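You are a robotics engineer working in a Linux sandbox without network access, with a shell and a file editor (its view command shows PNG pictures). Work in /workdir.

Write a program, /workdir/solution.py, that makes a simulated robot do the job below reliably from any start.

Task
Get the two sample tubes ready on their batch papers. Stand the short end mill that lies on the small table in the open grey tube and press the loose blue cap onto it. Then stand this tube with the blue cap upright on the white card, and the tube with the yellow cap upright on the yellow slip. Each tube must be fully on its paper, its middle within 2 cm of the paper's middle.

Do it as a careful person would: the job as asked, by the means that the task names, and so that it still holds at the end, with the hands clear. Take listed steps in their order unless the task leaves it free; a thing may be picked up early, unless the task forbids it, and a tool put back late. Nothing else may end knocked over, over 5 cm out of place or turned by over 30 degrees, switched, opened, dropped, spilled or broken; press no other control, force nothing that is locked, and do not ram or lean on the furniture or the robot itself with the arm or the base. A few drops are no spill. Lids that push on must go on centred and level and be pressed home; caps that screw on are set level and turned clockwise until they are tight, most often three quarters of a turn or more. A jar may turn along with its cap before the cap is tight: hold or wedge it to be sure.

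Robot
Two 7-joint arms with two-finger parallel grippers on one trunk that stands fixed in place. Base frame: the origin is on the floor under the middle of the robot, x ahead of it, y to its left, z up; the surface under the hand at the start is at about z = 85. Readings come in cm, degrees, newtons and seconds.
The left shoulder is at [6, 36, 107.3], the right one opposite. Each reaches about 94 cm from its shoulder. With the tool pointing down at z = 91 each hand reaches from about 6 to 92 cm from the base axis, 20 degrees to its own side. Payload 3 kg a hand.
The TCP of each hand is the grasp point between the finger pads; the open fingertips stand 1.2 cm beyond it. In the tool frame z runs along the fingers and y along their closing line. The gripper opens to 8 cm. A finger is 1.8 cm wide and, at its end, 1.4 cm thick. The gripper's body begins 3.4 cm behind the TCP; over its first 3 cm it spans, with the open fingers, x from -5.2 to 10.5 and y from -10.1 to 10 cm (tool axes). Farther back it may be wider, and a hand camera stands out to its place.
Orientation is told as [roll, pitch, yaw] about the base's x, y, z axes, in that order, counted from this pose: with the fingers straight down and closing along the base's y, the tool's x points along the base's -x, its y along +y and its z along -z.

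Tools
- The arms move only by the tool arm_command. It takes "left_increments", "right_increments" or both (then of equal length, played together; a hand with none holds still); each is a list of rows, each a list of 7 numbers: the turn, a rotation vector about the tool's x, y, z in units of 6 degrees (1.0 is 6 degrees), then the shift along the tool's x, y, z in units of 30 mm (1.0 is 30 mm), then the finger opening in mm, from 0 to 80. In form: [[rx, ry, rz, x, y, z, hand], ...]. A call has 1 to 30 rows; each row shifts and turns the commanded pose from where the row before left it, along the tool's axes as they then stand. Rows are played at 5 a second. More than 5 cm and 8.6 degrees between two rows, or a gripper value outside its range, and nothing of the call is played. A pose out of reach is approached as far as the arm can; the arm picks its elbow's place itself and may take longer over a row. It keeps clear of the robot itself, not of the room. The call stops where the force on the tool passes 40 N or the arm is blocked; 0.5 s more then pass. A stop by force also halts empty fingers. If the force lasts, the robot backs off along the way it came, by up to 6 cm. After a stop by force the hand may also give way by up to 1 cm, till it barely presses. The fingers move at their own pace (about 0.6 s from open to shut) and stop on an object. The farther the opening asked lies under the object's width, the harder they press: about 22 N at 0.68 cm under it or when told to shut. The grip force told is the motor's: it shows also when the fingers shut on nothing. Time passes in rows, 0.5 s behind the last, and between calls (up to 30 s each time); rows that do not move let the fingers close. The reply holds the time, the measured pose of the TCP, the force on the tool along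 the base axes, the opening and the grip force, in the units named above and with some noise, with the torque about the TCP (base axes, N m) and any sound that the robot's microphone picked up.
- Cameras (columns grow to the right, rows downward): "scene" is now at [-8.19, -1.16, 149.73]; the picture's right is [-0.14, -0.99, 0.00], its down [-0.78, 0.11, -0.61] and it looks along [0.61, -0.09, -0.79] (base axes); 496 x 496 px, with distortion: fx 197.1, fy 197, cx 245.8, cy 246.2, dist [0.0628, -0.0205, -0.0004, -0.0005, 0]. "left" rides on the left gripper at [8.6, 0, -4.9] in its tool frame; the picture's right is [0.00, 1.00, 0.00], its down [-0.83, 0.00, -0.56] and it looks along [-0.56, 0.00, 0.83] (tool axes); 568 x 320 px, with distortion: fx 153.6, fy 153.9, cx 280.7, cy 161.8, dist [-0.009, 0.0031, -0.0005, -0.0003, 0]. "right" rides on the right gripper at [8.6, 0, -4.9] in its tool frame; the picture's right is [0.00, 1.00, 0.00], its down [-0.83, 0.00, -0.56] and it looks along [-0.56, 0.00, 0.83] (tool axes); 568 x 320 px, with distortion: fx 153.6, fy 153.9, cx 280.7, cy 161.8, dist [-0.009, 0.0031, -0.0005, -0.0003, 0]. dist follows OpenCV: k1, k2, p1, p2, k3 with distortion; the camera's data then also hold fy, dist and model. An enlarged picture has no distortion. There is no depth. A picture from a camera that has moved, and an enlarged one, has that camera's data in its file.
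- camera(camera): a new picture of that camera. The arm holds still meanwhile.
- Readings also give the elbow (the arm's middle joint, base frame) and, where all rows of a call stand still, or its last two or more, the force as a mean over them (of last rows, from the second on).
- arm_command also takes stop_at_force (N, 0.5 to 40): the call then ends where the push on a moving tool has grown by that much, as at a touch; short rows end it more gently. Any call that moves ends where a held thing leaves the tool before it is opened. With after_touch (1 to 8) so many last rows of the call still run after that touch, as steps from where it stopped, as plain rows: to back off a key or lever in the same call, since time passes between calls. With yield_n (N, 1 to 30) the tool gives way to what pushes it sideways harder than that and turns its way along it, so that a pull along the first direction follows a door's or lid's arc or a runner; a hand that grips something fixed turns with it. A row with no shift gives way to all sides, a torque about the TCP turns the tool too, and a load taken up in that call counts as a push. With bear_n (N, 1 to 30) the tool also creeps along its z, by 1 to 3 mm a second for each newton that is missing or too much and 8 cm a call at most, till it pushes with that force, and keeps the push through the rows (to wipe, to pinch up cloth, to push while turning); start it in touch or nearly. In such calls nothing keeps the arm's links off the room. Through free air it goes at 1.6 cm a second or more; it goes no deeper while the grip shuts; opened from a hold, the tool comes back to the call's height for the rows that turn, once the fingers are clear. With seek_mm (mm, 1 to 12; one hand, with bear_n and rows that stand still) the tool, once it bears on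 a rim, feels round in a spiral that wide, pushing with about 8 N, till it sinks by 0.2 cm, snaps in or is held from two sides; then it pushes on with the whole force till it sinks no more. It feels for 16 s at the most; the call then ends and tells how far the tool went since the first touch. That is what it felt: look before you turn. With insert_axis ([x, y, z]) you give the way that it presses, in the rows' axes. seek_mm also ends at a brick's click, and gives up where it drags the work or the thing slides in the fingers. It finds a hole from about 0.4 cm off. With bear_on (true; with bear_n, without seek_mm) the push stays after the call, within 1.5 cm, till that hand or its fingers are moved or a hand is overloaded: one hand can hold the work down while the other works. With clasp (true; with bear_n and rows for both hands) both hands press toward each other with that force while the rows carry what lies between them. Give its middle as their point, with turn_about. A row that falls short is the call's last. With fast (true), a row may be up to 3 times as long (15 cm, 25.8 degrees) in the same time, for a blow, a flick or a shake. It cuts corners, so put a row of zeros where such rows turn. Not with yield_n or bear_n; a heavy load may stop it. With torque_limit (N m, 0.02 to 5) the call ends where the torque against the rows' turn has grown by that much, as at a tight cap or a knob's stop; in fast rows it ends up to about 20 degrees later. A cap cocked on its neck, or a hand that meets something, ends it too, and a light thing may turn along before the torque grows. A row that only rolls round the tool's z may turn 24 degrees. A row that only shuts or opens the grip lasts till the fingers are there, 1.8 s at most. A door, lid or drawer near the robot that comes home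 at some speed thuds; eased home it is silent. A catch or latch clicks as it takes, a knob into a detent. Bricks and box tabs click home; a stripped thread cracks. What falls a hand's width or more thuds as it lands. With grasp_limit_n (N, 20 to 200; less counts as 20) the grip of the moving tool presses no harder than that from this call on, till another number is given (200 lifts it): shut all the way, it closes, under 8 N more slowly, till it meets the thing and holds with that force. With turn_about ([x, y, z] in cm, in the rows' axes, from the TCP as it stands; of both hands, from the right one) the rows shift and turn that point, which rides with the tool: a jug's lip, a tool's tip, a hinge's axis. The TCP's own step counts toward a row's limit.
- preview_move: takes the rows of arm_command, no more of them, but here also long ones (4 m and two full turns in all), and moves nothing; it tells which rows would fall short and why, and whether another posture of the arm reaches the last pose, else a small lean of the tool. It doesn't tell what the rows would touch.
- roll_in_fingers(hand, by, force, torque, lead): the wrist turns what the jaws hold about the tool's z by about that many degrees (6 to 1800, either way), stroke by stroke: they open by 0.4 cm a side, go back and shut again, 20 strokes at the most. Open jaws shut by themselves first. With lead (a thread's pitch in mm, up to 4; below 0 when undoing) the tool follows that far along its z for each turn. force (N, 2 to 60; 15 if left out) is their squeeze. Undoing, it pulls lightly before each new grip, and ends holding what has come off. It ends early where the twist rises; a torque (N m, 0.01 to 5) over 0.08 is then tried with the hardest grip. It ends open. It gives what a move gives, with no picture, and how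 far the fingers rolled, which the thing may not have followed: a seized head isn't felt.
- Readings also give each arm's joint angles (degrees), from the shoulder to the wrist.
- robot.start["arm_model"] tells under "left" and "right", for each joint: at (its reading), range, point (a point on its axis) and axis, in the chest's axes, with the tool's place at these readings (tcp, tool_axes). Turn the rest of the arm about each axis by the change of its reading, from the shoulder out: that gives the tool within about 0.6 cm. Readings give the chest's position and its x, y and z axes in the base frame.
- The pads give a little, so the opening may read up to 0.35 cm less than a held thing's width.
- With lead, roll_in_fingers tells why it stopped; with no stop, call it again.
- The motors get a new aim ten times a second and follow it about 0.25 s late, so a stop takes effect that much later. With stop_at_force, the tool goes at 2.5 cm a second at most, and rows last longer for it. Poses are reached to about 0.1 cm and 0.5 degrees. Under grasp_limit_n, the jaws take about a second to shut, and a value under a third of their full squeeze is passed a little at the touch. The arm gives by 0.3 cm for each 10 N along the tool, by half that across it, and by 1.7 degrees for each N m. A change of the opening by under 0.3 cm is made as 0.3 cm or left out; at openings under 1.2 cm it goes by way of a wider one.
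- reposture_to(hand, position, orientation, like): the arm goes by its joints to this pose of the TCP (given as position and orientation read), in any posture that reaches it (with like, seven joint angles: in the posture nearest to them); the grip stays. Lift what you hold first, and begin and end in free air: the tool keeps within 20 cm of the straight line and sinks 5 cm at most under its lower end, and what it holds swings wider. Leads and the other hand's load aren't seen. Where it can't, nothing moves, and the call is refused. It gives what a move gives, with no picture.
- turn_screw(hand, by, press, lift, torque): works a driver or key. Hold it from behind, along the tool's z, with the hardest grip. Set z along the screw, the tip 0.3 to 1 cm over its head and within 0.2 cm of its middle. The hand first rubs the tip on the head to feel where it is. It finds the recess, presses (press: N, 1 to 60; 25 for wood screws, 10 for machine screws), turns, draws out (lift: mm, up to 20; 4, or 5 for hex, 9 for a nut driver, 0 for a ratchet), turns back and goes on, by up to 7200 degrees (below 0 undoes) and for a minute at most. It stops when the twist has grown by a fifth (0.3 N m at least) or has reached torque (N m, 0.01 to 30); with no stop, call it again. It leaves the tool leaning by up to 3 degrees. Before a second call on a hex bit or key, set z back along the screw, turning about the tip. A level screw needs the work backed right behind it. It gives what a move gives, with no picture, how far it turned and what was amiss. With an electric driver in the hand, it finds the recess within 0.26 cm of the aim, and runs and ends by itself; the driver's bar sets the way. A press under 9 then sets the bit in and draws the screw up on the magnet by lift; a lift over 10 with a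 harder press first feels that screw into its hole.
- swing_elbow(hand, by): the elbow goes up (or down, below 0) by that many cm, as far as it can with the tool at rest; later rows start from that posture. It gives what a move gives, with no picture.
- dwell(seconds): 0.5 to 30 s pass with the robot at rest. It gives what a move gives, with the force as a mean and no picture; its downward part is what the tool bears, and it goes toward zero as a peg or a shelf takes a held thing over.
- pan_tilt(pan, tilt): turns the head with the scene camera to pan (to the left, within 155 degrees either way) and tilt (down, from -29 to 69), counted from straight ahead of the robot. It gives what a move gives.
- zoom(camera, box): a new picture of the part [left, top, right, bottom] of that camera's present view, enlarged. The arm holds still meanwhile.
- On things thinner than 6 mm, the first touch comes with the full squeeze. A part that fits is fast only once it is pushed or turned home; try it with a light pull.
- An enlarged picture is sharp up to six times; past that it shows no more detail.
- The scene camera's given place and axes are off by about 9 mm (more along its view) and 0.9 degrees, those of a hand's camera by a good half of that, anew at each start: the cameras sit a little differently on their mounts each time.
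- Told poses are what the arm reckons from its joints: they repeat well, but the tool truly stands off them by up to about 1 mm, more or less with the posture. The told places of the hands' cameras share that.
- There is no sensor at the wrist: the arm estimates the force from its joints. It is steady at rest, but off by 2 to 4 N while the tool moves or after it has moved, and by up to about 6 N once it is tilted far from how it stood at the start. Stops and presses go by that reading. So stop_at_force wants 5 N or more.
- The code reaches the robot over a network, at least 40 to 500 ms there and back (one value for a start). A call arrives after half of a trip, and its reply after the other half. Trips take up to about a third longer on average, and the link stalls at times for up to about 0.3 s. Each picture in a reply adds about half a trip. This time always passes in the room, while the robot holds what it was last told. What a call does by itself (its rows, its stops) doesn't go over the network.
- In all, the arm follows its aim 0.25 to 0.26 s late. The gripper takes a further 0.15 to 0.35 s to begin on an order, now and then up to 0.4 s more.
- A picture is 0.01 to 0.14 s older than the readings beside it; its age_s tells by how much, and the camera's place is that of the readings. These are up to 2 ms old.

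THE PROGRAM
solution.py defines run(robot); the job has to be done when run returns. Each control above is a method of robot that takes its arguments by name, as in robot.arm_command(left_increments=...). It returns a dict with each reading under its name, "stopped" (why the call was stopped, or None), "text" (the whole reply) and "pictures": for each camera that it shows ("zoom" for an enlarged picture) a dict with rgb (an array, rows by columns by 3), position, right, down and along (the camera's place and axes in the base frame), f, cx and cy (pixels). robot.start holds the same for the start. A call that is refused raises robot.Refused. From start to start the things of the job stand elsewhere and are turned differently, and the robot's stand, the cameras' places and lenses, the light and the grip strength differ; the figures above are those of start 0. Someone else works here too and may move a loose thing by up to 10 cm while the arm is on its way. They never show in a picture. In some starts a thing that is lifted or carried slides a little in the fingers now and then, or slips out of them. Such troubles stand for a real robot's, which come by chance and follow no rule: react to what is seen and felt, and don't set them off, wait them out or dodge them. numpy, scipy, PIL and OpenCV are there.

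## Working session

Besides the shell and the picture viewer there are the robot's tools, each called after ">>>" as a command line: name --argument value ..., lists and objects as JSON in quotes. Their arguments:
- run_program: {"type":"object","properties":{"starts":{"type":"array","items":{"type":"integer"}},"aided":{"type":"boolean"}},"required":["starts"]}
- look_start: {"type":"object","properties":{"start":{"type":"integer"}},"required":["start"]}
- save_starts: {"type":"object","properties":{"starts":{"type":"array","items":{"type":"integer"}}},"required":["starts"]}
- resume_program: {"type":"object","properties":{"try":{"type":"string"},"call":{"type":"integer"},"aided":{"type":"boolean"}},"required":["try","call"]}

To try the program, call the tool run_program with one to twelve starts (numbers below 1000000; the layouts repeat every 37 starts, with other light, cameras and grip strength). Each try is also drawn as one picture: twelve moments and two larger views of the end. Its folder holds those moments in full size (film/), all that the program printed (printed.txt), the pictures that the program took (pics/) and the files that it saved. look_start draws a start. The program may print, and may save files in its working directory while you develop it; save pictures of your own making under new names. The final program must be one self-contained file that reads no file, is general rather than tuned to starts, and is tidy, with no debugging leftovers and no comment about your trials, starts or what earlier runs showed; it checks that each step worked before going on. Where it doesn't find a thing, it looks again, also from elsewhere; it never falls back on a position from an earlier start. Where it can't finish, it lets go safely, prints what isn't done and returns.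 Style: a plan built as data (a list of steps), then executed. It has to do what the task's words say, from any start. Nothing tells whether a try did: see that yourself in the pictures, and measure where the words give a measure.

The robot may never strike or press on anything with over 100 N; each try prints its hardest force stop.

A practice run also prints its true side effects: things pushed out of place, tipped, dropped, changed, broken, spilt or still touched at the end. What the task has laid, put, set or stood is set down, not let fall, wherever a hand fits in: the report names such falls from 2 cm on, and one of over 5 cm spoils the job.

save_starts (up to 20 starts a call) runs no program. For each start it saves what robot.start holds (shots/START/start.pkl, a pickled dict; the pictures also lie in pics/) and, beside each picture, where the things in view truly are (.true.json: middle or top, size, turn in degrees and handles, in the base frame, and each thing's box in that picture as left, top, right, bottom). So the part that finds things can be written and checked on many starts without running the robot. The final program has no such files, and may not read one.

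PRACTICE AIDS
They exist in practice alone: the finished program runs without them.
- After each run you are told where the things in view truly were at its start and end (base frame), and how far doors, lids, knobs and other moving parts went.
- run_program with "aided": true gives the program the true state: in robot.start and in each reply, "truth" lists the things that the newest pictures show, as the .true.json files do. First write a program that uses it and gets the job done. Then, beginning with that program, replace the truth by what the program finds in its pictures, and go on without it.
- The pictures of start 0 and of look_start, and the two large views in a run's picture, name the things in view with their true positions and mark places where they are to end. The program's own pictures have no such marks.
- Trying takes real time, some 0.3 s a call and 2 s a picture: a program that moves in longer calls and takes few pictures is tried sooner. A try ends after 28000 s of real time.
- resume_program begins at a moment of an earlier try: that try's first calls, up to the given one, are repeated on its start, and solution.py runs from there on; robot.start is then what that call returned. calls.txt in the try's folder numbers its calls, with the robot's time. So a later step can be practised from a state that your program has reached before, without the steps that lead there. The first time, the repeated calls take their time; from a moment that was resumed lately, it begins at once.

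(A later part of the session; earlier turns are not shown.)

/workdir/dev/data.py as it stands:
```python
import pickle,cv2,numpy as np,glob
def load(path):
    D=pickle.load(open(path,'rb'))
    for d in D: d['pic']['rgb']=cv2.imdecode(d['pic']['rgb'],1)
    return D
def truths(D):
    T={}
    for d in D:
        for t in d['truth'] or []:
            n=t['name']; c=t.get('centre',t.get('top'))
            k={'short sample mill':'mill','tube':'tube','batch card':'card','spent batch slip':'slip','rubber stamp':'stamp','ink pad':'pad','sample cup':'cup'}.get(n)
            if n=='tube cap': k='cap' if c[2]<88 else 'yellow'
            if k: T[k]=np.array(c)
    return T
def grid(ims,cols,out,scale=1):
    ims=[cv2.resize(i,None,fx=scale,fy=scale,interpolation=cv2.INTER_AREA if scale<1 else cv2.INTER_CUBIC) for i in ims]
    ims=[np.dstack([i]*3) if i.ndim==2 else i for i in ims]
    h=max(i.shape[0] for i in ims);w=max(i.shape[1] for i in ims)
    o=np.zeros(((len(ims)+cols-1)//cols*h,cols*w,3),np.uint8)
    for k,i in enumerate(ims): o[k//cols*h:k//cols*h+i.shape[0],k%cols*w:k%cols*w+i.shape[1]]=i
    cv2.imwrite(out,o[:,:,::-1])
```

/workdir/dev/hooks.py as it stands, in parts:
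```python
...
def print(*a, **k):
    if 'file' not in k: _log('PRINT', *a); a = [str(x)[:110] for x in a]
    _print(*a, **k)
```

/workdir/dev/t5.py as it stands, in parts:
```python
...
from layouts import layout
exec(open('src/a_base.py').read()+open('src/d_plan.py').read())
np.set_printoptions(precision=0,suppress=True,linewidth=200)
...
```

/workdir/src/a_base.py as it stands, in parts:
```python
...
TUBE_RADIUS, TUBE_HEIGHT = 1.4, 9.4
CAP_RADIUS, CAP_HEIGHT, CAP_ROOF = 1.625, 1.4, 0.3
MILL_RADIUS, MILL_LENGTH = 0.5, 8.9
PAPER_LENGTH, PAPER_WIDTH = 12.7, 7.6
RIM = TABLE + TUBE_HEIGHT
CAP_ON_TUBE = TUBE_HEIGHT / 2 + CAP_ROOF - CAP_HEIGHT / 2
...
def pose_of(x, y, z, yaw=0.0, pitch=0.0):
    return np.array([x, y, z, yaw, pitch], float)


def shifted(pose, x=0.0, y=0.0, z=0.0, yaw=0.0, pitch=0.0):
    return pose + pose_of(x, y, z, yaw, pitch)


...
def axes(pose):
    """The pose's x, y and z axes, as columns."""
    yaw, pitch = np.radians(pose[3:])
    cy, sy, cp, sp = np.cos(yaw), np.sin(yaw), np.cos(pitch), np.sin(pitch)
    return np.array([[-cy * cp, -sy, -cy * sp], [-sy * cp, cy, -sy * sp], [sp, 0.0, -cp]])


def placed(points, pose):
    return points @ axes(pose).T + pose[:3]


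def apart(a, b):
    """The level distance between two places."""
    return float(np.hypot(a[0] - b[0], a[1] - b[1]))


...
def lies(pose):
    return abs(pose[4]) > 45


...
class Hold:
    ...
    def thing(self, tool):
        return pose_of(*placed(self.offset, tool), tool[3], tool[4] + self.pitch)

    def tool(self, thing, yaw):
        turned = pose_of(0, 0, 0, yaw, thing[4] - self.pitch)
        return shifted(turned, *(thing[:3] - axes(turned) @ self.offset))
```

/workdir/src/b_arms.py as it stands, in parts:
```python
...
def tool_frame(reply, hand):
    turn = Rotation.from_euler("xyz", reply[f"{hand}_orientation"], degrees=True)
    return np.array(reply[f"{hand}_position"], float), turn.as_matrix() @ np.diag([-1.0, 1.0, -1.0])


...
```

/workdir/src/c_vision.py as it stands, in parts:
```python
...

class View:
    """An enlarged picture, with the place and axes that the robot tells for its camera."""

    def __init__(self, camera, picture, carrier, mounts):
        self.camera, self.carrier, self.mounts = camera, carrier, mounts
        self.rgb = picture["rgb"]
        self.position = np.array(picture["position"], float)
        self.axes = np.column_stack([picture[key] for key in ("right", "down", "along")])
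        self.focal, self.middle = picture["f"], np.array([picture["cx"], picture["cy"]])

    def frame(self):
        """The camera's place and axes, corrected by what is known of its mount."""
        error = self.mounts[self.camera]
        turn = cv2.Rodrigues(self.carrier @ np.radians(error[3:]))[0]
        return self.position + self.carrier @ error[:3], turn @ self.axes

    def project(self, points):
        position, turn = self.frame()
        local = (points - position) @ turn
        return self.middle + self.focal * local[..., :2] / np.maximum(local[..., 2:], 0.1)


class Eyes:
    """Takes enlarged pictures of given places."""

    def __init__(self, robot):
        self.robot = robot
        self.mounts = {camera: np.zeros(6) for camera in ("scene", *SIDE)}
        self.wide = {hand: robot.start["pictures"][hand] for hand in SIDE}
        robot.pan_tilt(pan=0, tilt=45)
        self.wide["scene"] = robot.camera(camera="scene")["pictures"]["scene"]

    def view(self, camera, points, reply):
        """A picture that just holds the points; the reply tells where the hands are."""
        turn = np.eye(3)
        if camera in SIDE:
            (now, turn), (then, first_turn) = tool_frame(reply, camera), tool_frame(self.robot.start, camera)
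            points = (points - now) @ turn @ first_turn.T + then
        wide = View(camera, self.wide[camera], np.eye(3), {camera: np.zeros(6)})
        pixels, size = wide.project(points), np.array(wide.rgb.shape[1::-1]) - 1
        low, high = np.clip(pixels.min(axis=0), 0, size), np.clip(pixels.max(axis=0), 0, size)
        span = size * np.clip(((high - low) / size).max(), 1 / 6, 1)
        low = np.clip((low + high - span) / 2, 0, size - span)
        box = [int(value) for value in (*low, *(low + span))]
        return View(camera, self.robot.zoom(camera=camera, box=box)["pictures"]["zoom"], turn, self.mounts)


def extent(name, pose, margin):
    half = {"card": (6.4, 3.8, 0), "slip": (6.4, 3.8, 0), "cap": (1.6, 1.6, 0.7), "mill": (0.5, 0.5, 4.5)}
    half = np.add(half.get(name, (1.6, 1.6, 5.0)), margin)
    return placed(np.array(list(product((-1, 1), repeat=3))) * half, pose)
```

```bash
cd /workdir; python3 - <<'E'
s=open('src/c_vision.py').read()
s=s[:s.index('def extent(')]
s=s.replace('''        self.rgb = picture["rgb"]
''','''        self.shades = shades(picture["rgb"])
        self.size = np.array(self.shades.shape[1::-1])
''')
s=s.replace('''class View:''','''def shades(rgb):
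    """Lightness, blueness and greenness on a log scale, so that steps don't depend on the light."""
    logs = np.log(np.asarray(rgb, np.float32) + 8)
    return logs @ np.float32([[1 / 3, -1, -0.5], [1 / 3, 0, 1], [1 / 3, 1, -0.5]])


class View:''')
s=s.replace('''pixels, size = wide.project(points), np.array(wide.rgb.shape[1::-1]) - 1''','''pixels, size = wide.project(points), wide.size - 1''')
s=s.replace('''

class Eyes:''','''
    def holds(self, pixels, margin=2):
        return np.all((pixels > margin) & (pixels < self.size - 1 - margin), axis=-1)

    def scale(self, place):
        """Pixels for each cm at a place."""
        return self.focal / max((place[:3] - self.position) @ self.axes[:, 2], 1.0)


class Eyes:''')
open('src/c_vision.py','w').write(s)
E
cat > src/c_vision2.py <<'E'
# ---------------------------------------------------------------- measuring things by their outlines

def cylinder(radius, top, foot):
    angles = np.linspace(0, 2 * np.pi, 48, endpoint=False)
    return np.array([(radius * np.cos(a), radius * np.sin(a), z) for z in (top, foot) for a in angles])


# A part is a convex body in the thing's own frame (z leads from top to foot), with the weights
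# that its edge gives to steps in lightness, blueness, greenness and lightness of either sign.
SHEET = np.array(list(product((-0.5, 0.5), (-0.5, 0.5), (0,)))) * [PAPER_LENGTH, PAPER_WIDTH, 0]
GREY, BLUE, YELLOW = (0, 5, 0, 3.5), (0, 1.8, -0.2, 0.6), (0, -1.4, 0.5, 0.6)
BODY = cylinder(TUBE_RADIUS, -TUBE_HEIGHT / 2, TUBE_HEIGHT / 2), GREY
LID = cylinder(CAP_RADIUS, -CAP_HEIGHT / 2, CAP_HEIGHT / 2)
PARTS = {
    "card": [(SHEET, (3, 0, 0, 0))],
    "slip": [(SHEET, (1.5, -2.5, 1, 0))],
    "mill": [(cylinder(MILL_RADIUS, -MILL_LENGTH / 2, MILL_LENGTH / 2), (0, -1.5, 0, 3))],
    "cap": [(LID, BLUE)],
    "tube": [BODY],
    "capped": [(LID - [0, 0, CAP_ON_TUBE], BLUE), BODY],
    "yellow": [(LID - [0, 0, CAP_ON_TUBE], YELLOW), BODY],
}


def extent(shape, pose, margin):
    """The corners of a box round a thing."""
    half = np.abs(np.vstack([corners for corners, _ in PARTS[shape]])).max(axis=0) + margin
    return placed(np.array(list(product((-1, 1), repeat=3))) * half, pose)


@dataclass
class Outline:
    """Points along a thing's outline in a view, in the thing's frame, with their normals in the view."""
    view: View
    points: np.ndarray
    normals: np.ndarray
    weights: np.ndarray

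    @classmethod
    def of(cls, view, shape, pose):
        points, normals, weights, in_front = [], [], [], []
        for corners, look in PARTS[shape]:
            pixels = view.project(placed(corners, pose)).astype(np.float32)
            ring = cv2.convexHull(pixels, returnPoints=False)[:, 0]
            ring = np.append(ring, ring[0])
            sides = np.diff(pixels[ring], axis=0)
            run = np.append(0, np.cumsum(np.linalg.norm(sides, axis=1)))
            for place in (np.arange(80) + 0.5) / 80 * run[-1]:
                k = np.searchsorted(run, place) - 1
                length = run[k + 1] - run[k]
                point = corners[ring[k]] + (place - run[k]) / length * (corners[ring[k + 1]] - corners[ring[k]])
                pixel = pixels[ring[k]] + (place - run[k]) / length * sides[k]
                if view.holds(pixel) and all(cv2.pointPolygonTest(hull, pixel.tolist(), True) < -3 for hull in in_front):
                    points.append(point)
                    normals.append(sides[k, ::-1] * [1, -1] / length)
                    weights.append(look)
            in_front.append(pixels[ring])
        return cls(view, np.reshape(points, (-1, 3)), np.reshape(normals, (-1, 2)), np.reshape(weights, (-1, 4)))

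    def reach(self, pose):
        """Where each point lies along its normal, in pixels, with the thing at this pose."""
        return np.sum(self.view.project(placed(self.points, pose)) * self.normals, axis=1)

    def edge_strengths(self, pose, half, blur):
        """How much like the thing's edge the view is, at each pixel up to half along each normal."""
        margin = int(3 * blur) + 1
        out, along = np.arange(-half - margin, half + margin + 1), np.linspace(-3, 3, 5)
        normals, tangents = self.normals[:, None, None], self.normals[:, None, None, ::-1] * [1, -1]
        where = self.view.project(placed(self.points, pose))[:, None, None]
        where = np.float32(where + out[:, None, None] * normals + along[:, None] * tangents)
        strips = cv2.remap(self.view.shades, where.reshape(len(where), -1, 2), None, cv2.INTER_LINEAR,
                           borderMode=cv2.BORDER_REPLICATE).reshape(*where.shape[:3], 3).mean(axis=2)
        steps = -3 * blur * ndimage.gaussian_filter1d(strips, blur, axis=1, order=1)[:, margin:-margin]
        steps = np.concatenate([steps, np.abs(steps[..., :1])], axis=-1)
        return np.maximum(np.einsum("nkc,nc->nk", steps, self.weights), 0)

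    def trace(self, pose, within):
        """Finds the edge near each point; returns its place along the normal and the trust in it."""
        half = int(max(3, within * self.view.scale(pose)))
        strengths = self.edge_strengths(pose, half, 1.3)
        best = strengths.argmax(axis=1)
        inner = np.clip(best, 1, 2 * half - 1)
        before, peak, after = (strengths[np.arange(len(best)), inner + k] for k in (-1, 0, 1))
        fraction = np.clip((after - before) / (2 * (2 * peak - before - after) + 1e-6), -0.5, 0.5)
        trust = np.where(best == inner, np.clip(2 * peak - 0.3, 0, 1), 0)
        return self.reach(pose) + inner + fraction - half, trust


def outlines(views, shape, pose):
    return [line for line in (Outline.of(view, shape, pose) for view in views) if len(line.points) >= 25]


def search_pose(views, shape, pose, freedoms):
    """The pose within the freedoms (changes of pose, each at its full size) whose outline has most edge."""
    for share in (1.0, 0.3):
        grid = np.array(list(product(np.linspace(-share, share, 15), repeat=len(freedoms))))
        scores = -0.02 * np.sum(grid ** 2, axis=1)
        for line in outlines(views, shape, pose):
            rates = np.array([line.reach(pose + 0.05 * way) - line.reach(pose) for way in freedoms]) / 0.05
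            moves = grid @ rates
            half, blur = int(np.abs(moves).max()) + 1, max(1.3, share * np.abs(rates).max() / 14)
            edges = np.tanh(line.edge_strengths(pose, half, blur))
            scores += edges[np.arange(len(edges)), np.rint(moves).astype(int) + half].mean(axis=1)
        pose = pose + grid[scores.argmax()] @ freedoms
    return pose


def softened(misses, trust):
    """Misses in pixels, weighted so that stray edges count little."""
    return trust * np.sign(misses) * np.sqrt(np.log1p(misses ** 2))


def fit_pose(views, shape, pose, freedoms):
    """Returns the pose that fits the edges best and the share of the outline that bears it out."""
    freedoms = np.array(freedoms, float)
    pose, support = search_pose(views, shape, pose, freedoms), 0.0
    for _ in range(2):
        traced = [(line, *line.trace(pose, 0.1)) for line in outlines(views, shape, pose)]
        if not traced:
            break

        def misfit(amounts):
            moved = pose + amounts @ freedoms
            return np.concatenate([amounts, *(softened(line.reach(moved) - at, trust) for line, at, trust in traced)])

        pose = pose + least_squares(misfit, np.zeros(len(freedoms))).x @ freedoms
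        support = min(np.mean(trust * (np.abs(line.reach(pose) - at) < 1.8)) for line, at, trust in traced)
    return pose, support


def on_table(shape, pose, reach):
    """The freedoms of a thing that rests on the table."""
    freedoms = [pose_of(reach, 0, 0), pose_of(0, reach, 0)]
    return freedoms + [pose_of(0, 0, 0, 8)] if lies(pose) or shape in ("card", "slip") else freedoms


def in_fingers(tool):
    """The freedoms of a thing between the fingers: it can slide and pivot along the pads."""
    return [pose_of(*0.7 * axes(tool)[:, 0]), pose_of(*0.9 * axes(tool)[:, 2]), pose_of(0, 0, 0, 0, 12)]


def fit_mounts(views, things, mounts):
    """Corrects the cameras' mounts so that all views agree on where the papers lie."""
    papers = ("card", "slip")
    sizes = np.concatenate([np.repeat((0.9, 0.9) if camera == "scene" else (0.5, 0.5), 3) for camera in mounts])
    values = np.zeros(len(sizes) + 6)

    def adopt(values):
        for k, camera in enumerate(mounts):
            mounts[camera] = values[6 * k:6 * k + 6]
        return {name: shifted(things[name], x, y, yaw=yaw) for name, (x, y, yaw) in zip(papers, values[-6:].reshape(2, 3))}

    for reach, within in ((2.5, 0.3), (0.5, 0.15)):
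        poses, traced = adopt(values), []
        for view, name in product(views, papers):
            pose, _ = fit_pose([view], name, poses[name], on_table(name, poses[name], reach))
            for line in outlines([view], name, pose):
                at, trust = line.trace(pose, within)
                if trust.mean() > 0.5:
                    traced.append((name, line, at, trust))

        def misfit(values):
            poses = adopt(values)
            misses = [softened(line.reach(poses[name]) - at, trust) for name, line, at, trust in traced]
            return np.concatenate([values[:-6] / sizes, *misses])

        values = least_squares(misfit, values).x
    things.update(adopt(values))


E
cat > dev/off.py <<'E'
import sys,glob,pickle,time; sys.path.insert(0,'dev')
from data import grid as montage
exec(''.join(open(f).read() for f in sorted(glob.glob('src/*.py'))))
np.set_printoptions(precision=2,suppress=True,linewidth=200)
def load_run(path):
    D=pickle.load(open(path+'/data.pkl','rb')); mounts={c:np.zeros(6) for c in('scene','left','right')}
    for d in D: d['mounts']=mounts
    return D,mounts
def rgb_of(d): return cv2.imdecode(d['pic']['rgb'],1)
def view_of(d):
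    c=d['camera']; p=dict(d['pic']); p['rgb']=rgb_of(d)
    return View(c,p,tool_frame(d['state'],c)[1] if c!='scene' else np.eye(3),d['mounts'])
def tool_of(d):
    p,t=tool_frame(d['state'],d['camera']); return pose_of(*p,np.degrees(np.arctan2(-t[0,1],t[1,1])),np.degrees(np.arctan2(t[2,0],-t[2,2])))
def true_pose(d,name):
    c,yaw,tilt=d['truth'][name]
    if name=='mill' and 45<tilt<135: return pose_of(*c,yaw+90,-90)
    if name in('card','slip'): return pose_of(*c[:2],85,yaw if yaw is not None else 90)
    return pose_of(*c)
def is_capped(d): return apart(d['truth']['cap'][0],d['truth']['tube'][0])<0.5 and d['name'].startswith(('deliver','survey'))
def calibrated(path):
    D,m=load_run(path); f=path+'/mounts.pkl'
    try: m.update(pickle.load(open(f,'rb')))
    except FileNotFoundError:
        th={k:shifted(true_pose(D[0],k),0.7,-0.6,0,2) for k in('card','slip')}
        fit_mounts([view_of(d) for d in D[:10]],th,m); pickle.dump(m,open(f,'wb'))
        print(path[-7:],'paper err',[(th[k]-true_pose(D[0],k))[[0,1,3]] for k in th],*m.values())
    return D,m
def draw(d,shape,pose,im=None,col=(255,0,0)):
    im=rgb_of(d).copy() if im is None else im; v=view_of(d); l=Outline.of(v,shape,pose)
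    for u in v.project(placed(l.points,pose)): cv2.circle(im,(int(round(u[0]*16)),int(round(u[1]*16))),12,col,-1,cv2.LINE_AA,4)
    return im
RUNS=sorted(glob.glob('runs/010_*'))
E
cat > dev/t6.py <<'E'
exec(open('dev/off.py').read())
t=time.time()
for r in RUNS: calibrated(r)
print(time.time()-t)
E
python3 dev/t6.py | sed 's/array//g'
```

```text
_start1 paper err [([-0.14,  0.17, -0.13]), ([0.06, 0.18, 0.01])] [ 0.77  0.71  0.39 -0.69  1.42 -0.5 ] [ 1.16 -0.01 -0.83  0.   -0.68  0.24] [-0.06  0.26 -0.06  0.12 -0.07  0.49]
start10 paper err [([0.05, 0.09, 0.12]), ([-0.13, -0.02, -0.01])] [ 0.61  0.45  1.28 -0.03 -0.38 -0.1 ] [-0.24 -0.36  0.66 -0.79 -0.22 -0.37] [ 0.8   0.15 -0.81 -0.19 -0.24 -0.12]
start13 paper err [([0.03, 0.03, 0.35]), ([-0.26,  0.02,  0.33])] [0. 0. 0. 0. 0. 0.] [-0.26  0.34  0.64 -0.22  0.17 -0.43] [-0.2   0.08  0.48 -0.66  0.05 -0.68]
start16 paper err [([ 0.03,  0.08, -0.13]), ([-0.08, -0.08,  0.02])] [ 0.79 -0.38  0.46 -0.27  0.79 -0.05] [ 0.47  0.17  0.35 -0.04 -0.13 -0.53] [-0.65 -0.36  0.21 -0.09 -0.1   0.05]
start18 paper err [([0.01, 0.04, 0.14]), ([-0.11, -0.04, -0.16])] [ 2.84  0.72 -0.9  -0.21  0.37 -0.23] [ 0.54 -0.07  0.13  0.14 -0.09 -0.07] [ 1.08 -0.23 -0.63  0.61  0.05 -0.34]
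_start2 paper err [([ 0.03, -0.05,  0.06]), ([0.  , 0.12, 0.1 ])] [-0.    0.51  2.4  -0.2   0.66  0.46] [ 0.01  0.38 -0.19 -0.56 -0.38 -0.67] [-0.41  0.08  0.54 -0.02 -0.31 -0.1 ]
_start3 paper err [([ 0.02, -0.12,  0.02]), ([-0.02,  0.02, -0.16])] [ 1.53 -0.42 -0.13  0.04 -0.7   0.78] [ 0.09 -0.24 -0.48  0.24  0.05  0.14] [ 0.4   0.26 -0.35 -0.5  -0.15 -0.06]
_start4 paper err [([ 0.13,  0.05, -0.14]), ([-0.03,  0.05, -0.13])] [ 0.46 -0.38  0.31 -0.05  0.72 -0.42] [ 1.03  0.15 -0.62 -0.21 -0.58 -0.04] [-0.68  0.25  0.73 -0.38  0.61 -0.51]
_start5 paper err [([0.06, 0.05, 0.08]), ([-0.05,  0.01,  0.06])] [ 0.18  0.41  1.4   0.43  0.93 -0.38] [-0.64 -0.13  0.49  0.08  0.21  0.43] [-0.24  0.17  0.55  0.43 -0.86 -0.64]
_start6 paper err [([0.03, 0.11, 0.09]), ([-0.05, -0.09, -0.16])] [ 1.64  0.17 -0.72 -0.62  0.32 -0.82] [ 0.16 -0.06  0.07 -0.03 -0.18  0.27] [ 0.4   0.38  0.02 -0.01  0.27 -0.63]
_start7 paper err [([ 0.06, -0.04, -0.01]), ([-0.09,  0.11,  0.12])] [ 1.19  0.56  0.56 -0.38  0.42  0.54] [ 0.07 -0.35  0.35  0.   -0.58 -0.18] [ 0.01 -0.08  0.7   0.12  0.05 -0.36]
_start9 paper err [([0.04, 0.07, 0.01]), ([-0.04, -0.07, -0.09])] [-1.29  0.24  2.81  0.46  0.36  0.06] [ 0.13  0.06 -0.24 -0.23  0.04  0.81] [-0.1   0.01 -0.07  0.2  -0.38  0.74]
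8.960386276245117
```

```bash
cd /workdir; python3 - <<'E'
s=open('src/c_vision2.py').read()
s=s.replace('''    for reach, within in ((2.5, 0.3), (0.5, 0.15)):
        poses, traced = adopt(values), []
        for view, name in product(views, papers):
''','''    for doubt, within in ((1.0, 0.3), (0.2, 0.15)):
        poses, traced = adopt(values), []
        for view, name in product(views, papers):
            reach = doubt * (6.0 if view.camera == "scene" else 2.5)
''')
open('src/c_vision2.py','w').write(s)
E
rm runs/010_*/mounts.pkl; python3 dev/t6.py | sed 's/array//g' | grep "13 \|9 "
cat > dev/t7.py <<'E'
exec(open('dev/off.py').read())
from collections import defaultdict
rng=np.random.default_rng(0); R=defaultdict(list); bad=[]
for r in RUNS:
    D,m=calibrated(r); prev=None
    for d in D:
        last=d['name'].split('/')[-1]
        if not last.startswith(('examine:','check_hold:')): prev=None; continue
        name=last.split(':')[1]; shape='capped' if name=='tube' and is_capped(d) else name
        tp=true_pose(d,name); tool=tool_of(d); v=view_of(d)
        if last.startswith('check'):
            if name=='mill': tp=pose_of(*tp[:3],tool[3],tool[4]-90)
            else: tp[3]=tool[3]
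            fr=in_fingers(tool); key='held '+shape
        else:
            fr=on_table(shape,tp,1.3); key=f"{shape} z{'hi' if tool[2]>102 else 'mid' if tool[2]>97.5 else 'lo'}"+(' wcap' if d['name'].startswith('close') and name=='tube' else '')
        p0=tp+rng.uniform(-.5,.5,len(fr))@np.array(fr)
        p,s=fit_pose([v],shape,p0,fr); e=np.r_[axes(pose_of(0,0,0,tool[3],tool[4] if 'held' in key else 0)).T@(p-tp)[:3],(p-tp)[3:]]
        R[key].append(np.r_[e,s])
        if np.abs(e[:3]).max()>0.3 or s<0.3: bad.append((r[-2:],d['n'],key,e,s,draw(d,shape,p)))
        if 'two_sides' in d['name']:
            if prev is not None and prev[0]==name:
                p,s=fit_pose([prev[1],v],shape,p0,fr); R['two '+shape].append(np.r_[axes(tool).T@(p-tp)[:3],0,0,s])
            prev=(name,v)
for k in sorted(R):
    a=np.array(R[k]); print(f'{k:16s}',len(a),'mean',a.mean(0)[:5],'sd',a.std(0)[:5],'supp min/med',a[:,5].min().round(2),np.median(a[:,5]).round(2))
print(len(bad))
for b in bad[:12]: print(*b[:4],round(b[4],2))
if bad: montage([b[-1] for b in bad[:12]],4,'dev/m.png',0.75)
E
time python3 dev/t7.py
```

```text
_start1 paper err [([-0.14,  0.17, -0.13]), ([0.06, 0.18, 0.01])] [ 0.77  0.71  0.39 -0.69  1.42 -0.5 ] [ 1.16 -0.01 -0.83  0.   -0.68  0.24] [-0.06  0.26 -0.06  0.12 -0.07  0.49]
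start10 paper err [([0.05, 0.09, 0.12]), ([-0.13, -0.02, -0.01])] [ 0.61  0.45  1.28 -0.03 -0.38 -0.1 ] [-0.24 -0.36  0.66 -0.79 -0.22 -0.37] [ 0.8   0.15 -0.81 -0.19 -0.24 -0.12]
start13 paper err [([0.03, 0.03, 0.35]), ([-0.26,  0.02,  0.32])] [ 0.92  0.49  1.94 -0.34 -0.96  0.14] [-0.26  0.34  0.64 -0.23  0.17 -0.42] [-0.2   0.08  0.48 -0.65  0.05 -0.68]
start16 paper err [([ 0.03,  0.08, -0.13]), ([-0.08, -0.08,  0.02])] [ 0.79 -0.38  0.46 -0.27  0.79 -0.05] [ 0.47  0.17  0.35 -0.04 -0.13 -0.53] [-0.65 -0.36  0.21 -0.09 -0.1   0.05]
start18 paper err [([0.01, 0.04, 0.14]), ([-0.11, -0.04, -0.17])] [ 2.84  0.72 -0.9  -0.21  0.37 -0.23] [ 0.54 -0.07  0.13  0.14 -0.09 -0.07] [ 1.08 -0.23 -0.63  0.61  0.05 -0.34]
_start2 paper err [([ 0.03, -0.05,  0.06]), ([0.  , 0.12, 0.1 ])] [-0.    0.51  2.4  -0.2   0.66  0.46] [ 0.01  0.38 -0.19 -0.56 -0.38 -0.67] [-0.41  0.08  0.54 -0.02 -0.31 -0.1 ]
_start3 paper err [([ 0.02, -0.12,  0.02]), ([-0.02,  0.02, -0.17])] [ 1.55 -0.43 -0.12  0.05 -0.69  0.79] [ 0.09 -0.24 -0.48  0.24  0.05  0.14] [ 0.4   0.26 -0.35 -0.5  -0.15 -0.06]
_start5 paper err [([0.06, 0.05, 0.08]), ([-0.05,  0.01,  0.06])] [ 0.18  0.41  1.4   0.43  0.93 -0.38] [-0.64 -0.13  0.49  0.08  0.21  0.43] [-0.24  0.17  0.55  0.43 -0.86 -0.64]
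_start7 paper err [([ 0.06, -0.04, -0.01]), ([-0.09,  0.11,  0.12])] [ 1.19  0.56  0.56 -0.38  0.42  0.54] [ 0.07 -0.35  0.35  0.   -0.58 -0.18] [ 0.01 -0.08  0.7   0.12  0.05 -0.36]
_start9 paper err [([0.04, 0.07, 0.01]), ([-0.04, -0.07, -0.09])] [-1.29  0.24  2.81  0.46  0.36  0.06] [ 0.13  0.06 -0.24 -0.23  0.04  0.81] [-0.1   0.01 -0.07  0.2  -0.38  0.74]
cap zlo          12 mean [0.08 0.01 0.   0.   0.  ] sd [0.08 0.08 0.   0.   0.  ] supp min/med 0.56 0.57
cap zmid         24 mean [0.07 0.03 0.   0.   0.  ] sd [0.09 0.06 0.   0.   0.  ] supp min/med 0.6 0.65
capped zlo       10 mean [0.05 0.   0.   0.   0.  ] sd [0.09 0.07 0.   0.   0.  ] supp min/med 0.66 0.71
capped zmid      10 mean [0.   0.01 0.   0.   0.  ] sd [0.07 0.07 0.   0.   0.  ] supp min/med 0.63 0.68
card zlo         10 mean [-0.01  0.    0.    0.04  0.  ] sd [0.07 0.05 0.   0.12 0.  ] supp min/med 0.8 0.88
held cap         24 mean [-0.14  0.    0.22  0.    0.24] sd [0.31 0.   0.24 0.   3.55] supp min/med 0.51 0.69
held capped      20 mean [-0.31 -0.    0.2   0.   -0.48] sd [0.27 0.   0.08 0.   1.22] supp min/med 0.43 0.71
held mill        23 mean [-0.47 -0.    0.31  0.    2.86] sd [0.8  0.   0.53 0.   2.73] supp min/med 0.3 0.49
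held tube        14 mean [-0.17 -0.    0.17  0.    0.49] sd [0.42 0.   0.15 0.   2.52] supp min/med 0.47 0.73
held yellow      24 mean [-0.25 -0.    0.2   0.    0.49] sd [0.32 0.   0.15 0.   1.39] supp min/med 0.37 0.77
mill zlo         14 mean [ 0.25 -0.07  0.    0.54  0.  ] sd [0.15 0.09 0.   0.84 0.  ] supp min/med 0.46 0.57
mill zmid        14 mean [ 0.13 -0.03  0.    0.03  0.  ] sd [0.16 0.05 0.   0.29 0.  ] supp min/med 0.47 0.58
slip zlo         10 mean [ 0.05 -0.04  0.   -0.07  0.  ] sd [0.06 0.08 0.   0.16 0.  ] supp min/med 0.84 0.88
tube zhi         11 mean [0.07 0.01 0.   0.   0.  ] sd [0.09 0.06 0.   0.   0.  ] supp min/med 0.6 0.74
tube zlo         7 mean [0.03 0.   0.   0.   0.  ] sd [0.17 0.1  0.   0.   0.  ] supp min/med 0.54 0.77
tube zlo wcap    12 mean [-0.08  0.02  0.    0.    0.  ] sd [0.16 0.1  0.   0.   0.  ] supp min/med 0.58 0.72
tube zmid        7 mean [0.05 0.03 0.   0.   0.  ] sd [0.09 0.09 0.   0.   0.  ] supp min/med 0.67 0.84
tube zmid wcap   24 mean [0.08 0.03 0.   0.   0.  ] sd [0.08 0.08 0.   0.   0.  ] supp min/med 0.48 0.85
two cap          12 mean [ 0.    0.02 -0.    0.    0.  ] sd [0.06 0.08 0.   0.   0.  ] supp min/med 0.55 0.61
two tube         12 mean [-0.02  0.03 -0.    0.    0.  ] sd [0.05 0.1  0.   0.   0.  ] supp min/med 0.43 0.66
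yellow zlo       12 mean [ 0.04 -0.04  0.    0.    0.  ] sd [0.09 0.07 0.   0.   0.  ] supp min/med 0.59 0.71
yellow zmid      12 mean [ 0.04 -0.03  0.    0.    0.  ] sd [0.06 0.06 0.   0.   0.  ] supp min/med 0.53 0.67
58
t1 37 held tube [-1.09  0.    0.52  0.    1.88] 0.54
t1 39 held tube [-0.91  0.    0.45  0.    4.21] 0.47
t1 52 mill zmid [ 0.58 -0.11  0.   -0.3   0.  ] 0.47
t1 61 held mill [-0.48 -0.    0.17  0.    1.3 ] 0.47
t1 66 held mill [-0.9   0.    0.22  0.    4.18] 0.85
t1 82 cap zmid [ 0.31 -0.03  0.    0.    0.  ] 0.66
t1 93 held cap [-0.87 -0.    0.82  0.   -9.36] 0.52
t1 99 held cap [-0.87  0.    0.8   0.   -7.9 ] 0.51
10 92 held mill [-0.92  0.    0.81  0.    0.57] 0.38
10 96 held mill [ 0.63  0.   -0.04  0.    2.31] 0.3
10 182 held yellow [-0.68 -0.    0.43  0.    1.33] 0.41
10 184 held yellow [-0.54 -0.    0.53  0.    3.33] 0.41
real	0m8.466s
user	0m11.725s
sys	0m0.188s
```

```bash
cd /workdir; cat > dev/t8.py <<'E'
exec(open('dev/off.py').read())
ims=[]
for s,pat in ((1,'check_hold:cap'),(5,'check_hold:cap'),(9,'check_hold:cap'),(1,'check_hold:tube'),(10,'check_hold:mill'),(5,'check_hold:mill')):
    D,m=calibrated(f'runs/010_start{s}')
    d=[d for d in D if d['name'].endswith(pat)][1]
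    name=pat.split(':')[1]; tp=true_pose(d,name); tool=tool_of(d)
    tp=pose_of(*tp[:3],tool[3],tool[4]-90 if name=='mill' else 0)
    im=draw(d,name,tp,np.uint8(255*(rgb_of(d)/255.)**0.7),(0,255,0))
    ims.append(im[:,114:454])
montage(ims,3,'dev/m.png',1.5)
E
python3 dev/t8.py
```

```text
(no output)
```

View /workdir/dev/m.png

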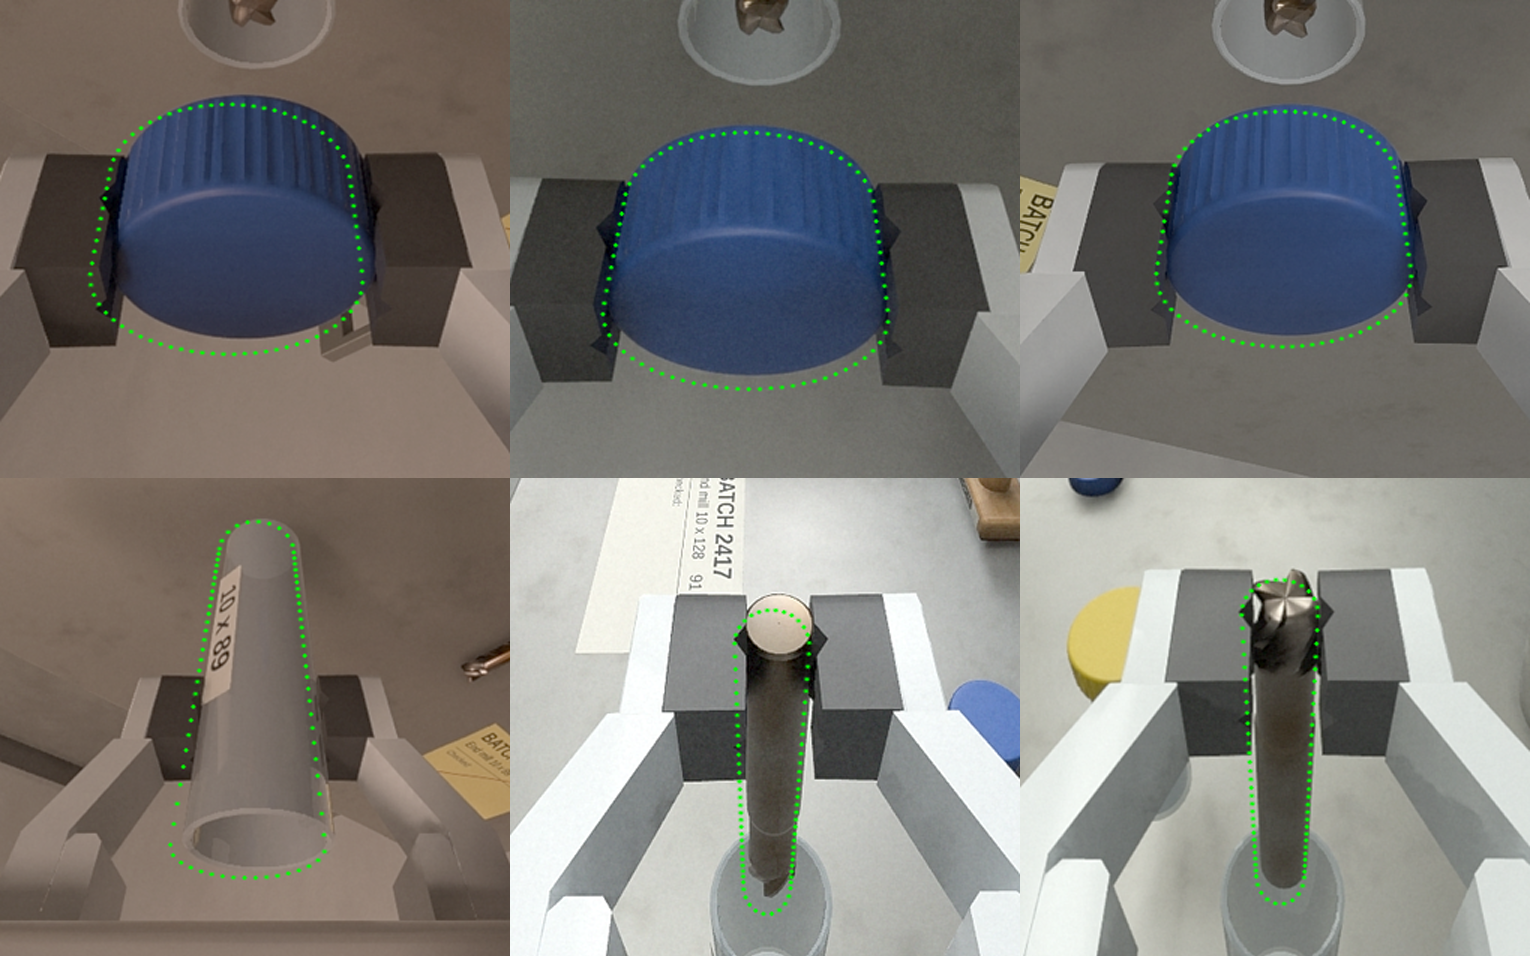

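```bash
cd /workdir; python3 - <<'E'
s=open('src/c_vision2.py').read()
s=s.replace('''def cylinder(radius, top, foot):
    angles = np.linspace(0, 2 * np.pi, 48, endpoint=False)
    return np.array([(radius * np.cos(a), radius * np.sin(a), z) for z in (top, foot) for a in angles])
''','''def cylinder(radius, height, bevel=0.0):
    rings = ((radius - bevel, -height / 2), (radius, bevel - height / 2), (radius, height / 2))
    angles = np.linspace(0, 2 * np.pi, 48, endpoint=False)
    return np.array([(size * np.cos(a), size * np.sin(a), z) for size, z in rings for a in angles])
''')
s=s.replace("cylinder(TUBE_RADIUS, -TUBE_HEIGHT / 2, TUBE_HEIGHT / 2)","cylinder(TUBE_RADIUS, TUBE_HEIGHT)").replace("cylinder(CAP_RADIUS, -CAP_HEIGHT / 2, CAP_HEIGHT / 2)","cylinder(CAP_RADIUS, CAP_HEIGHT, 0.08)").replace("cylinder(MILL_RADIUS, -MILL_LENGTH / 2, MILL_LENGTH / 2)","cylinder(MILL_RADIUS, MILL_LENGTH, 0.15)")
s=s.replace("(0,)))) * [PAPER_LENGTH, PAPER_WIDTH, 0]","(-0.05,)))) * [PAPER_LENGTH, PAPER_WIDTH, 1]")
i=s.index('def in_fingers'); j=s.index('def fit_mounts')
s=s[:i]+'''def in_fingers(tool, pose):
    """The freedoms of a held thing: to slide, to pivot on the pads, and to seem a little off centre."""
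    across = axes(tool)[:, 1]
    swing = np.radians(12) * np.cross(across, pose[:3] - placed(np.array([0, 0, 0.6]), tool))
    return [pose_of(*axes(pose)[:, 2]), pose_of(*swing, 0, 12), pose_of(*0.3 * across)]


'''+s[j:]
open('src/c_vision2.py','w').write(s)
s=open('src/a_base.py').read()
s=s.replace("PAPER_LENGTH, PAPER_WIDTH = 12.7, 7.6","PAPER_LENGTH, PAPER_WIDTH = 12.7, 7.62")
open('src/a_base.py','w').write(s)
s=open('dev/t7.py').read()
s=s.replace("fr=in_fingers(tool)","fr=in_fingers(tool,tp)")
s=s.replace("""p,s=fit_pose([prev[1],v],shape,p0,fr); R['two '+shape].append(np.r_[axes(tool).T@(p-tp)[:3],0,0,s])
            prev=(name,v)""","""A,B=axes(prev[2])[:2,:2],axes(tool)[:2,:2]; b=np.linalg.solve(B-A,p[:2]-prev[1][:2]); q=p.copy(); q[:2]-=B@b
                R['two '+shape].append(np.r_[axes(tool).T@(q-tp)[:3],b,s])
            prev=(name,p,tool)""")
s=s.replace("if np.abs(e[:3]).max()>0.3 or s<0.3","if np.abs(e[:3]).max()>0.35 or s<0.3 or abs(e[4])>4")
open('dev/t7.py','w').write(s)
E
rm runs/010_*/mounts.pkl; python3 dev/t6.py >/dev/null; python3 dev/t7.py | grep -v "^card\|^slip\|^yellow\|^capped"
```

```text
cap zlo          12 mean [0.04 0.01 0.   0.   0.  ] sd [0.08 0.08 0.   0.   0.  ] supp min/med 0.84 1.0
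cap zmid         24 mean [0.01 0.03 0.   0.   0.  ] sd [0.08 0.06 0.   0.   0.  ] supp min/med 0.97 0.99
held cap         24 mean [0.   0.02 0.03 0.   0.79] sd [0.   0.08 0.08 0.   1.12] supp min/med 0.74 0.81
held capped      20 mean [ 0.02 -0.01  0.01  0.    0.5 ] sd [0.02 0.08 0.06 0.   0.61] supp min/med 0.71 0.87
held mill        23 mean [-0.27 -0.03  0.12  0.    1.74] sd [0.34 0.08 0.12 0.   1.8 ] supp min/med 0.34 0.71
held tube        14 mean [-0.03  0.03 -0.01  0.   -0.31] sd [0.09 0.1  0.2  0.   0.95] supp min/med 0.73 0.8
held yellow      24 mean [ 0.02 -0.05 -0.01  0.    0.53] sd [0.03 0.08 0.05 0.   0.69] supp min/med 0.68 0.84
mill zlo         14 mean [ 0.04 -0.05  0.    0.38  0.  ] sd [0.15 0.07 0.   0.62 0.  ] supp min/med 0.45 0.61
mill zmid        14 mean [ 0.12 -0.04  0.    0.1   0.  ] sd [0.28 0.05 0.   0.2  0.  ] supp min/med 0.48 0.62
tube zhi         11 mean [0.03 0.01 0.   0.   0.  ] sd [0.09 0.06 0.   0.   0.  ] supp min/med 0.65 0.77
tube zlo         7 mean [-0.03  0.01  0.    0.    0.  ] sd [0.14 0.1  0.   0.   0.  ] supp min/med 0.54 0.85
tube zlo wcap    12 mean [-0.06  0.02  0.    0.    0.  ] sd [0.12 0.09 0.   0.   0.  ] supp min/med 0.59 0.69
tube zmid        7 mean [0.03 0.03 0.   0.   0.  ] sd [0.09 0.09 0.   0.   0.  ] supp min/med 0.67 0.86
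tube zmid wcap   24 mean [0.03 0.03 0.   0.   0.  ] sd [0.08 0.08 0.   0.   0.  ] supp min/med 0.5 0.84
two cap          12 mean [-0.    0.02 -0.    0.    0.  ] sd [0.06 0.07 0.   0.02 0.01] supp min/med 0.97 0.99
two tube         12 mean [-0.01  0.02 -0.    0.03  0.01] sd [0.06 0.09 0.   0.03 0.02] supp min/med 0.82 0.94
14
t1 52 mill zmid [ 0.53 -0.12  0.   -0.26  0.  ] 0.48
t1 61 held mill [-0.47 -0.07  0.1   0.    1.37] 0.34
10 27 held tube [-0.35  0.01 -0.69  0.   -2.4 ] 0.73
10 96 held mill [-1.    0.12  0.3   0.    4.35] 0.8
16 55 held mill [-0.43 -0.12 -0.    0.   -0.03] 0.76
t2 73 held mill [-1.03 -0.23  0.2   0.    2.85] 0.62
t2 78 held mill [-0.4  -0.03  0.23  0.    3.21] 0.71
t3 42 mill zmid [ 0.98 -0.02  0.   -0.17  0.  ] 0.49
t4 36 mill zlo [0.39 0.02 0.   0.42 0.  ] 0.45
t4 42 held mill [0.36 0.03 0.12 0.   1.7 ] 0.76
t4 47 held mill [-0.83 -0.09  0.21  0.    3.17] 0.67
t4 82 tube zlo wcap [-0.37  0.03  0.    0.    0.  ] 0.59
```

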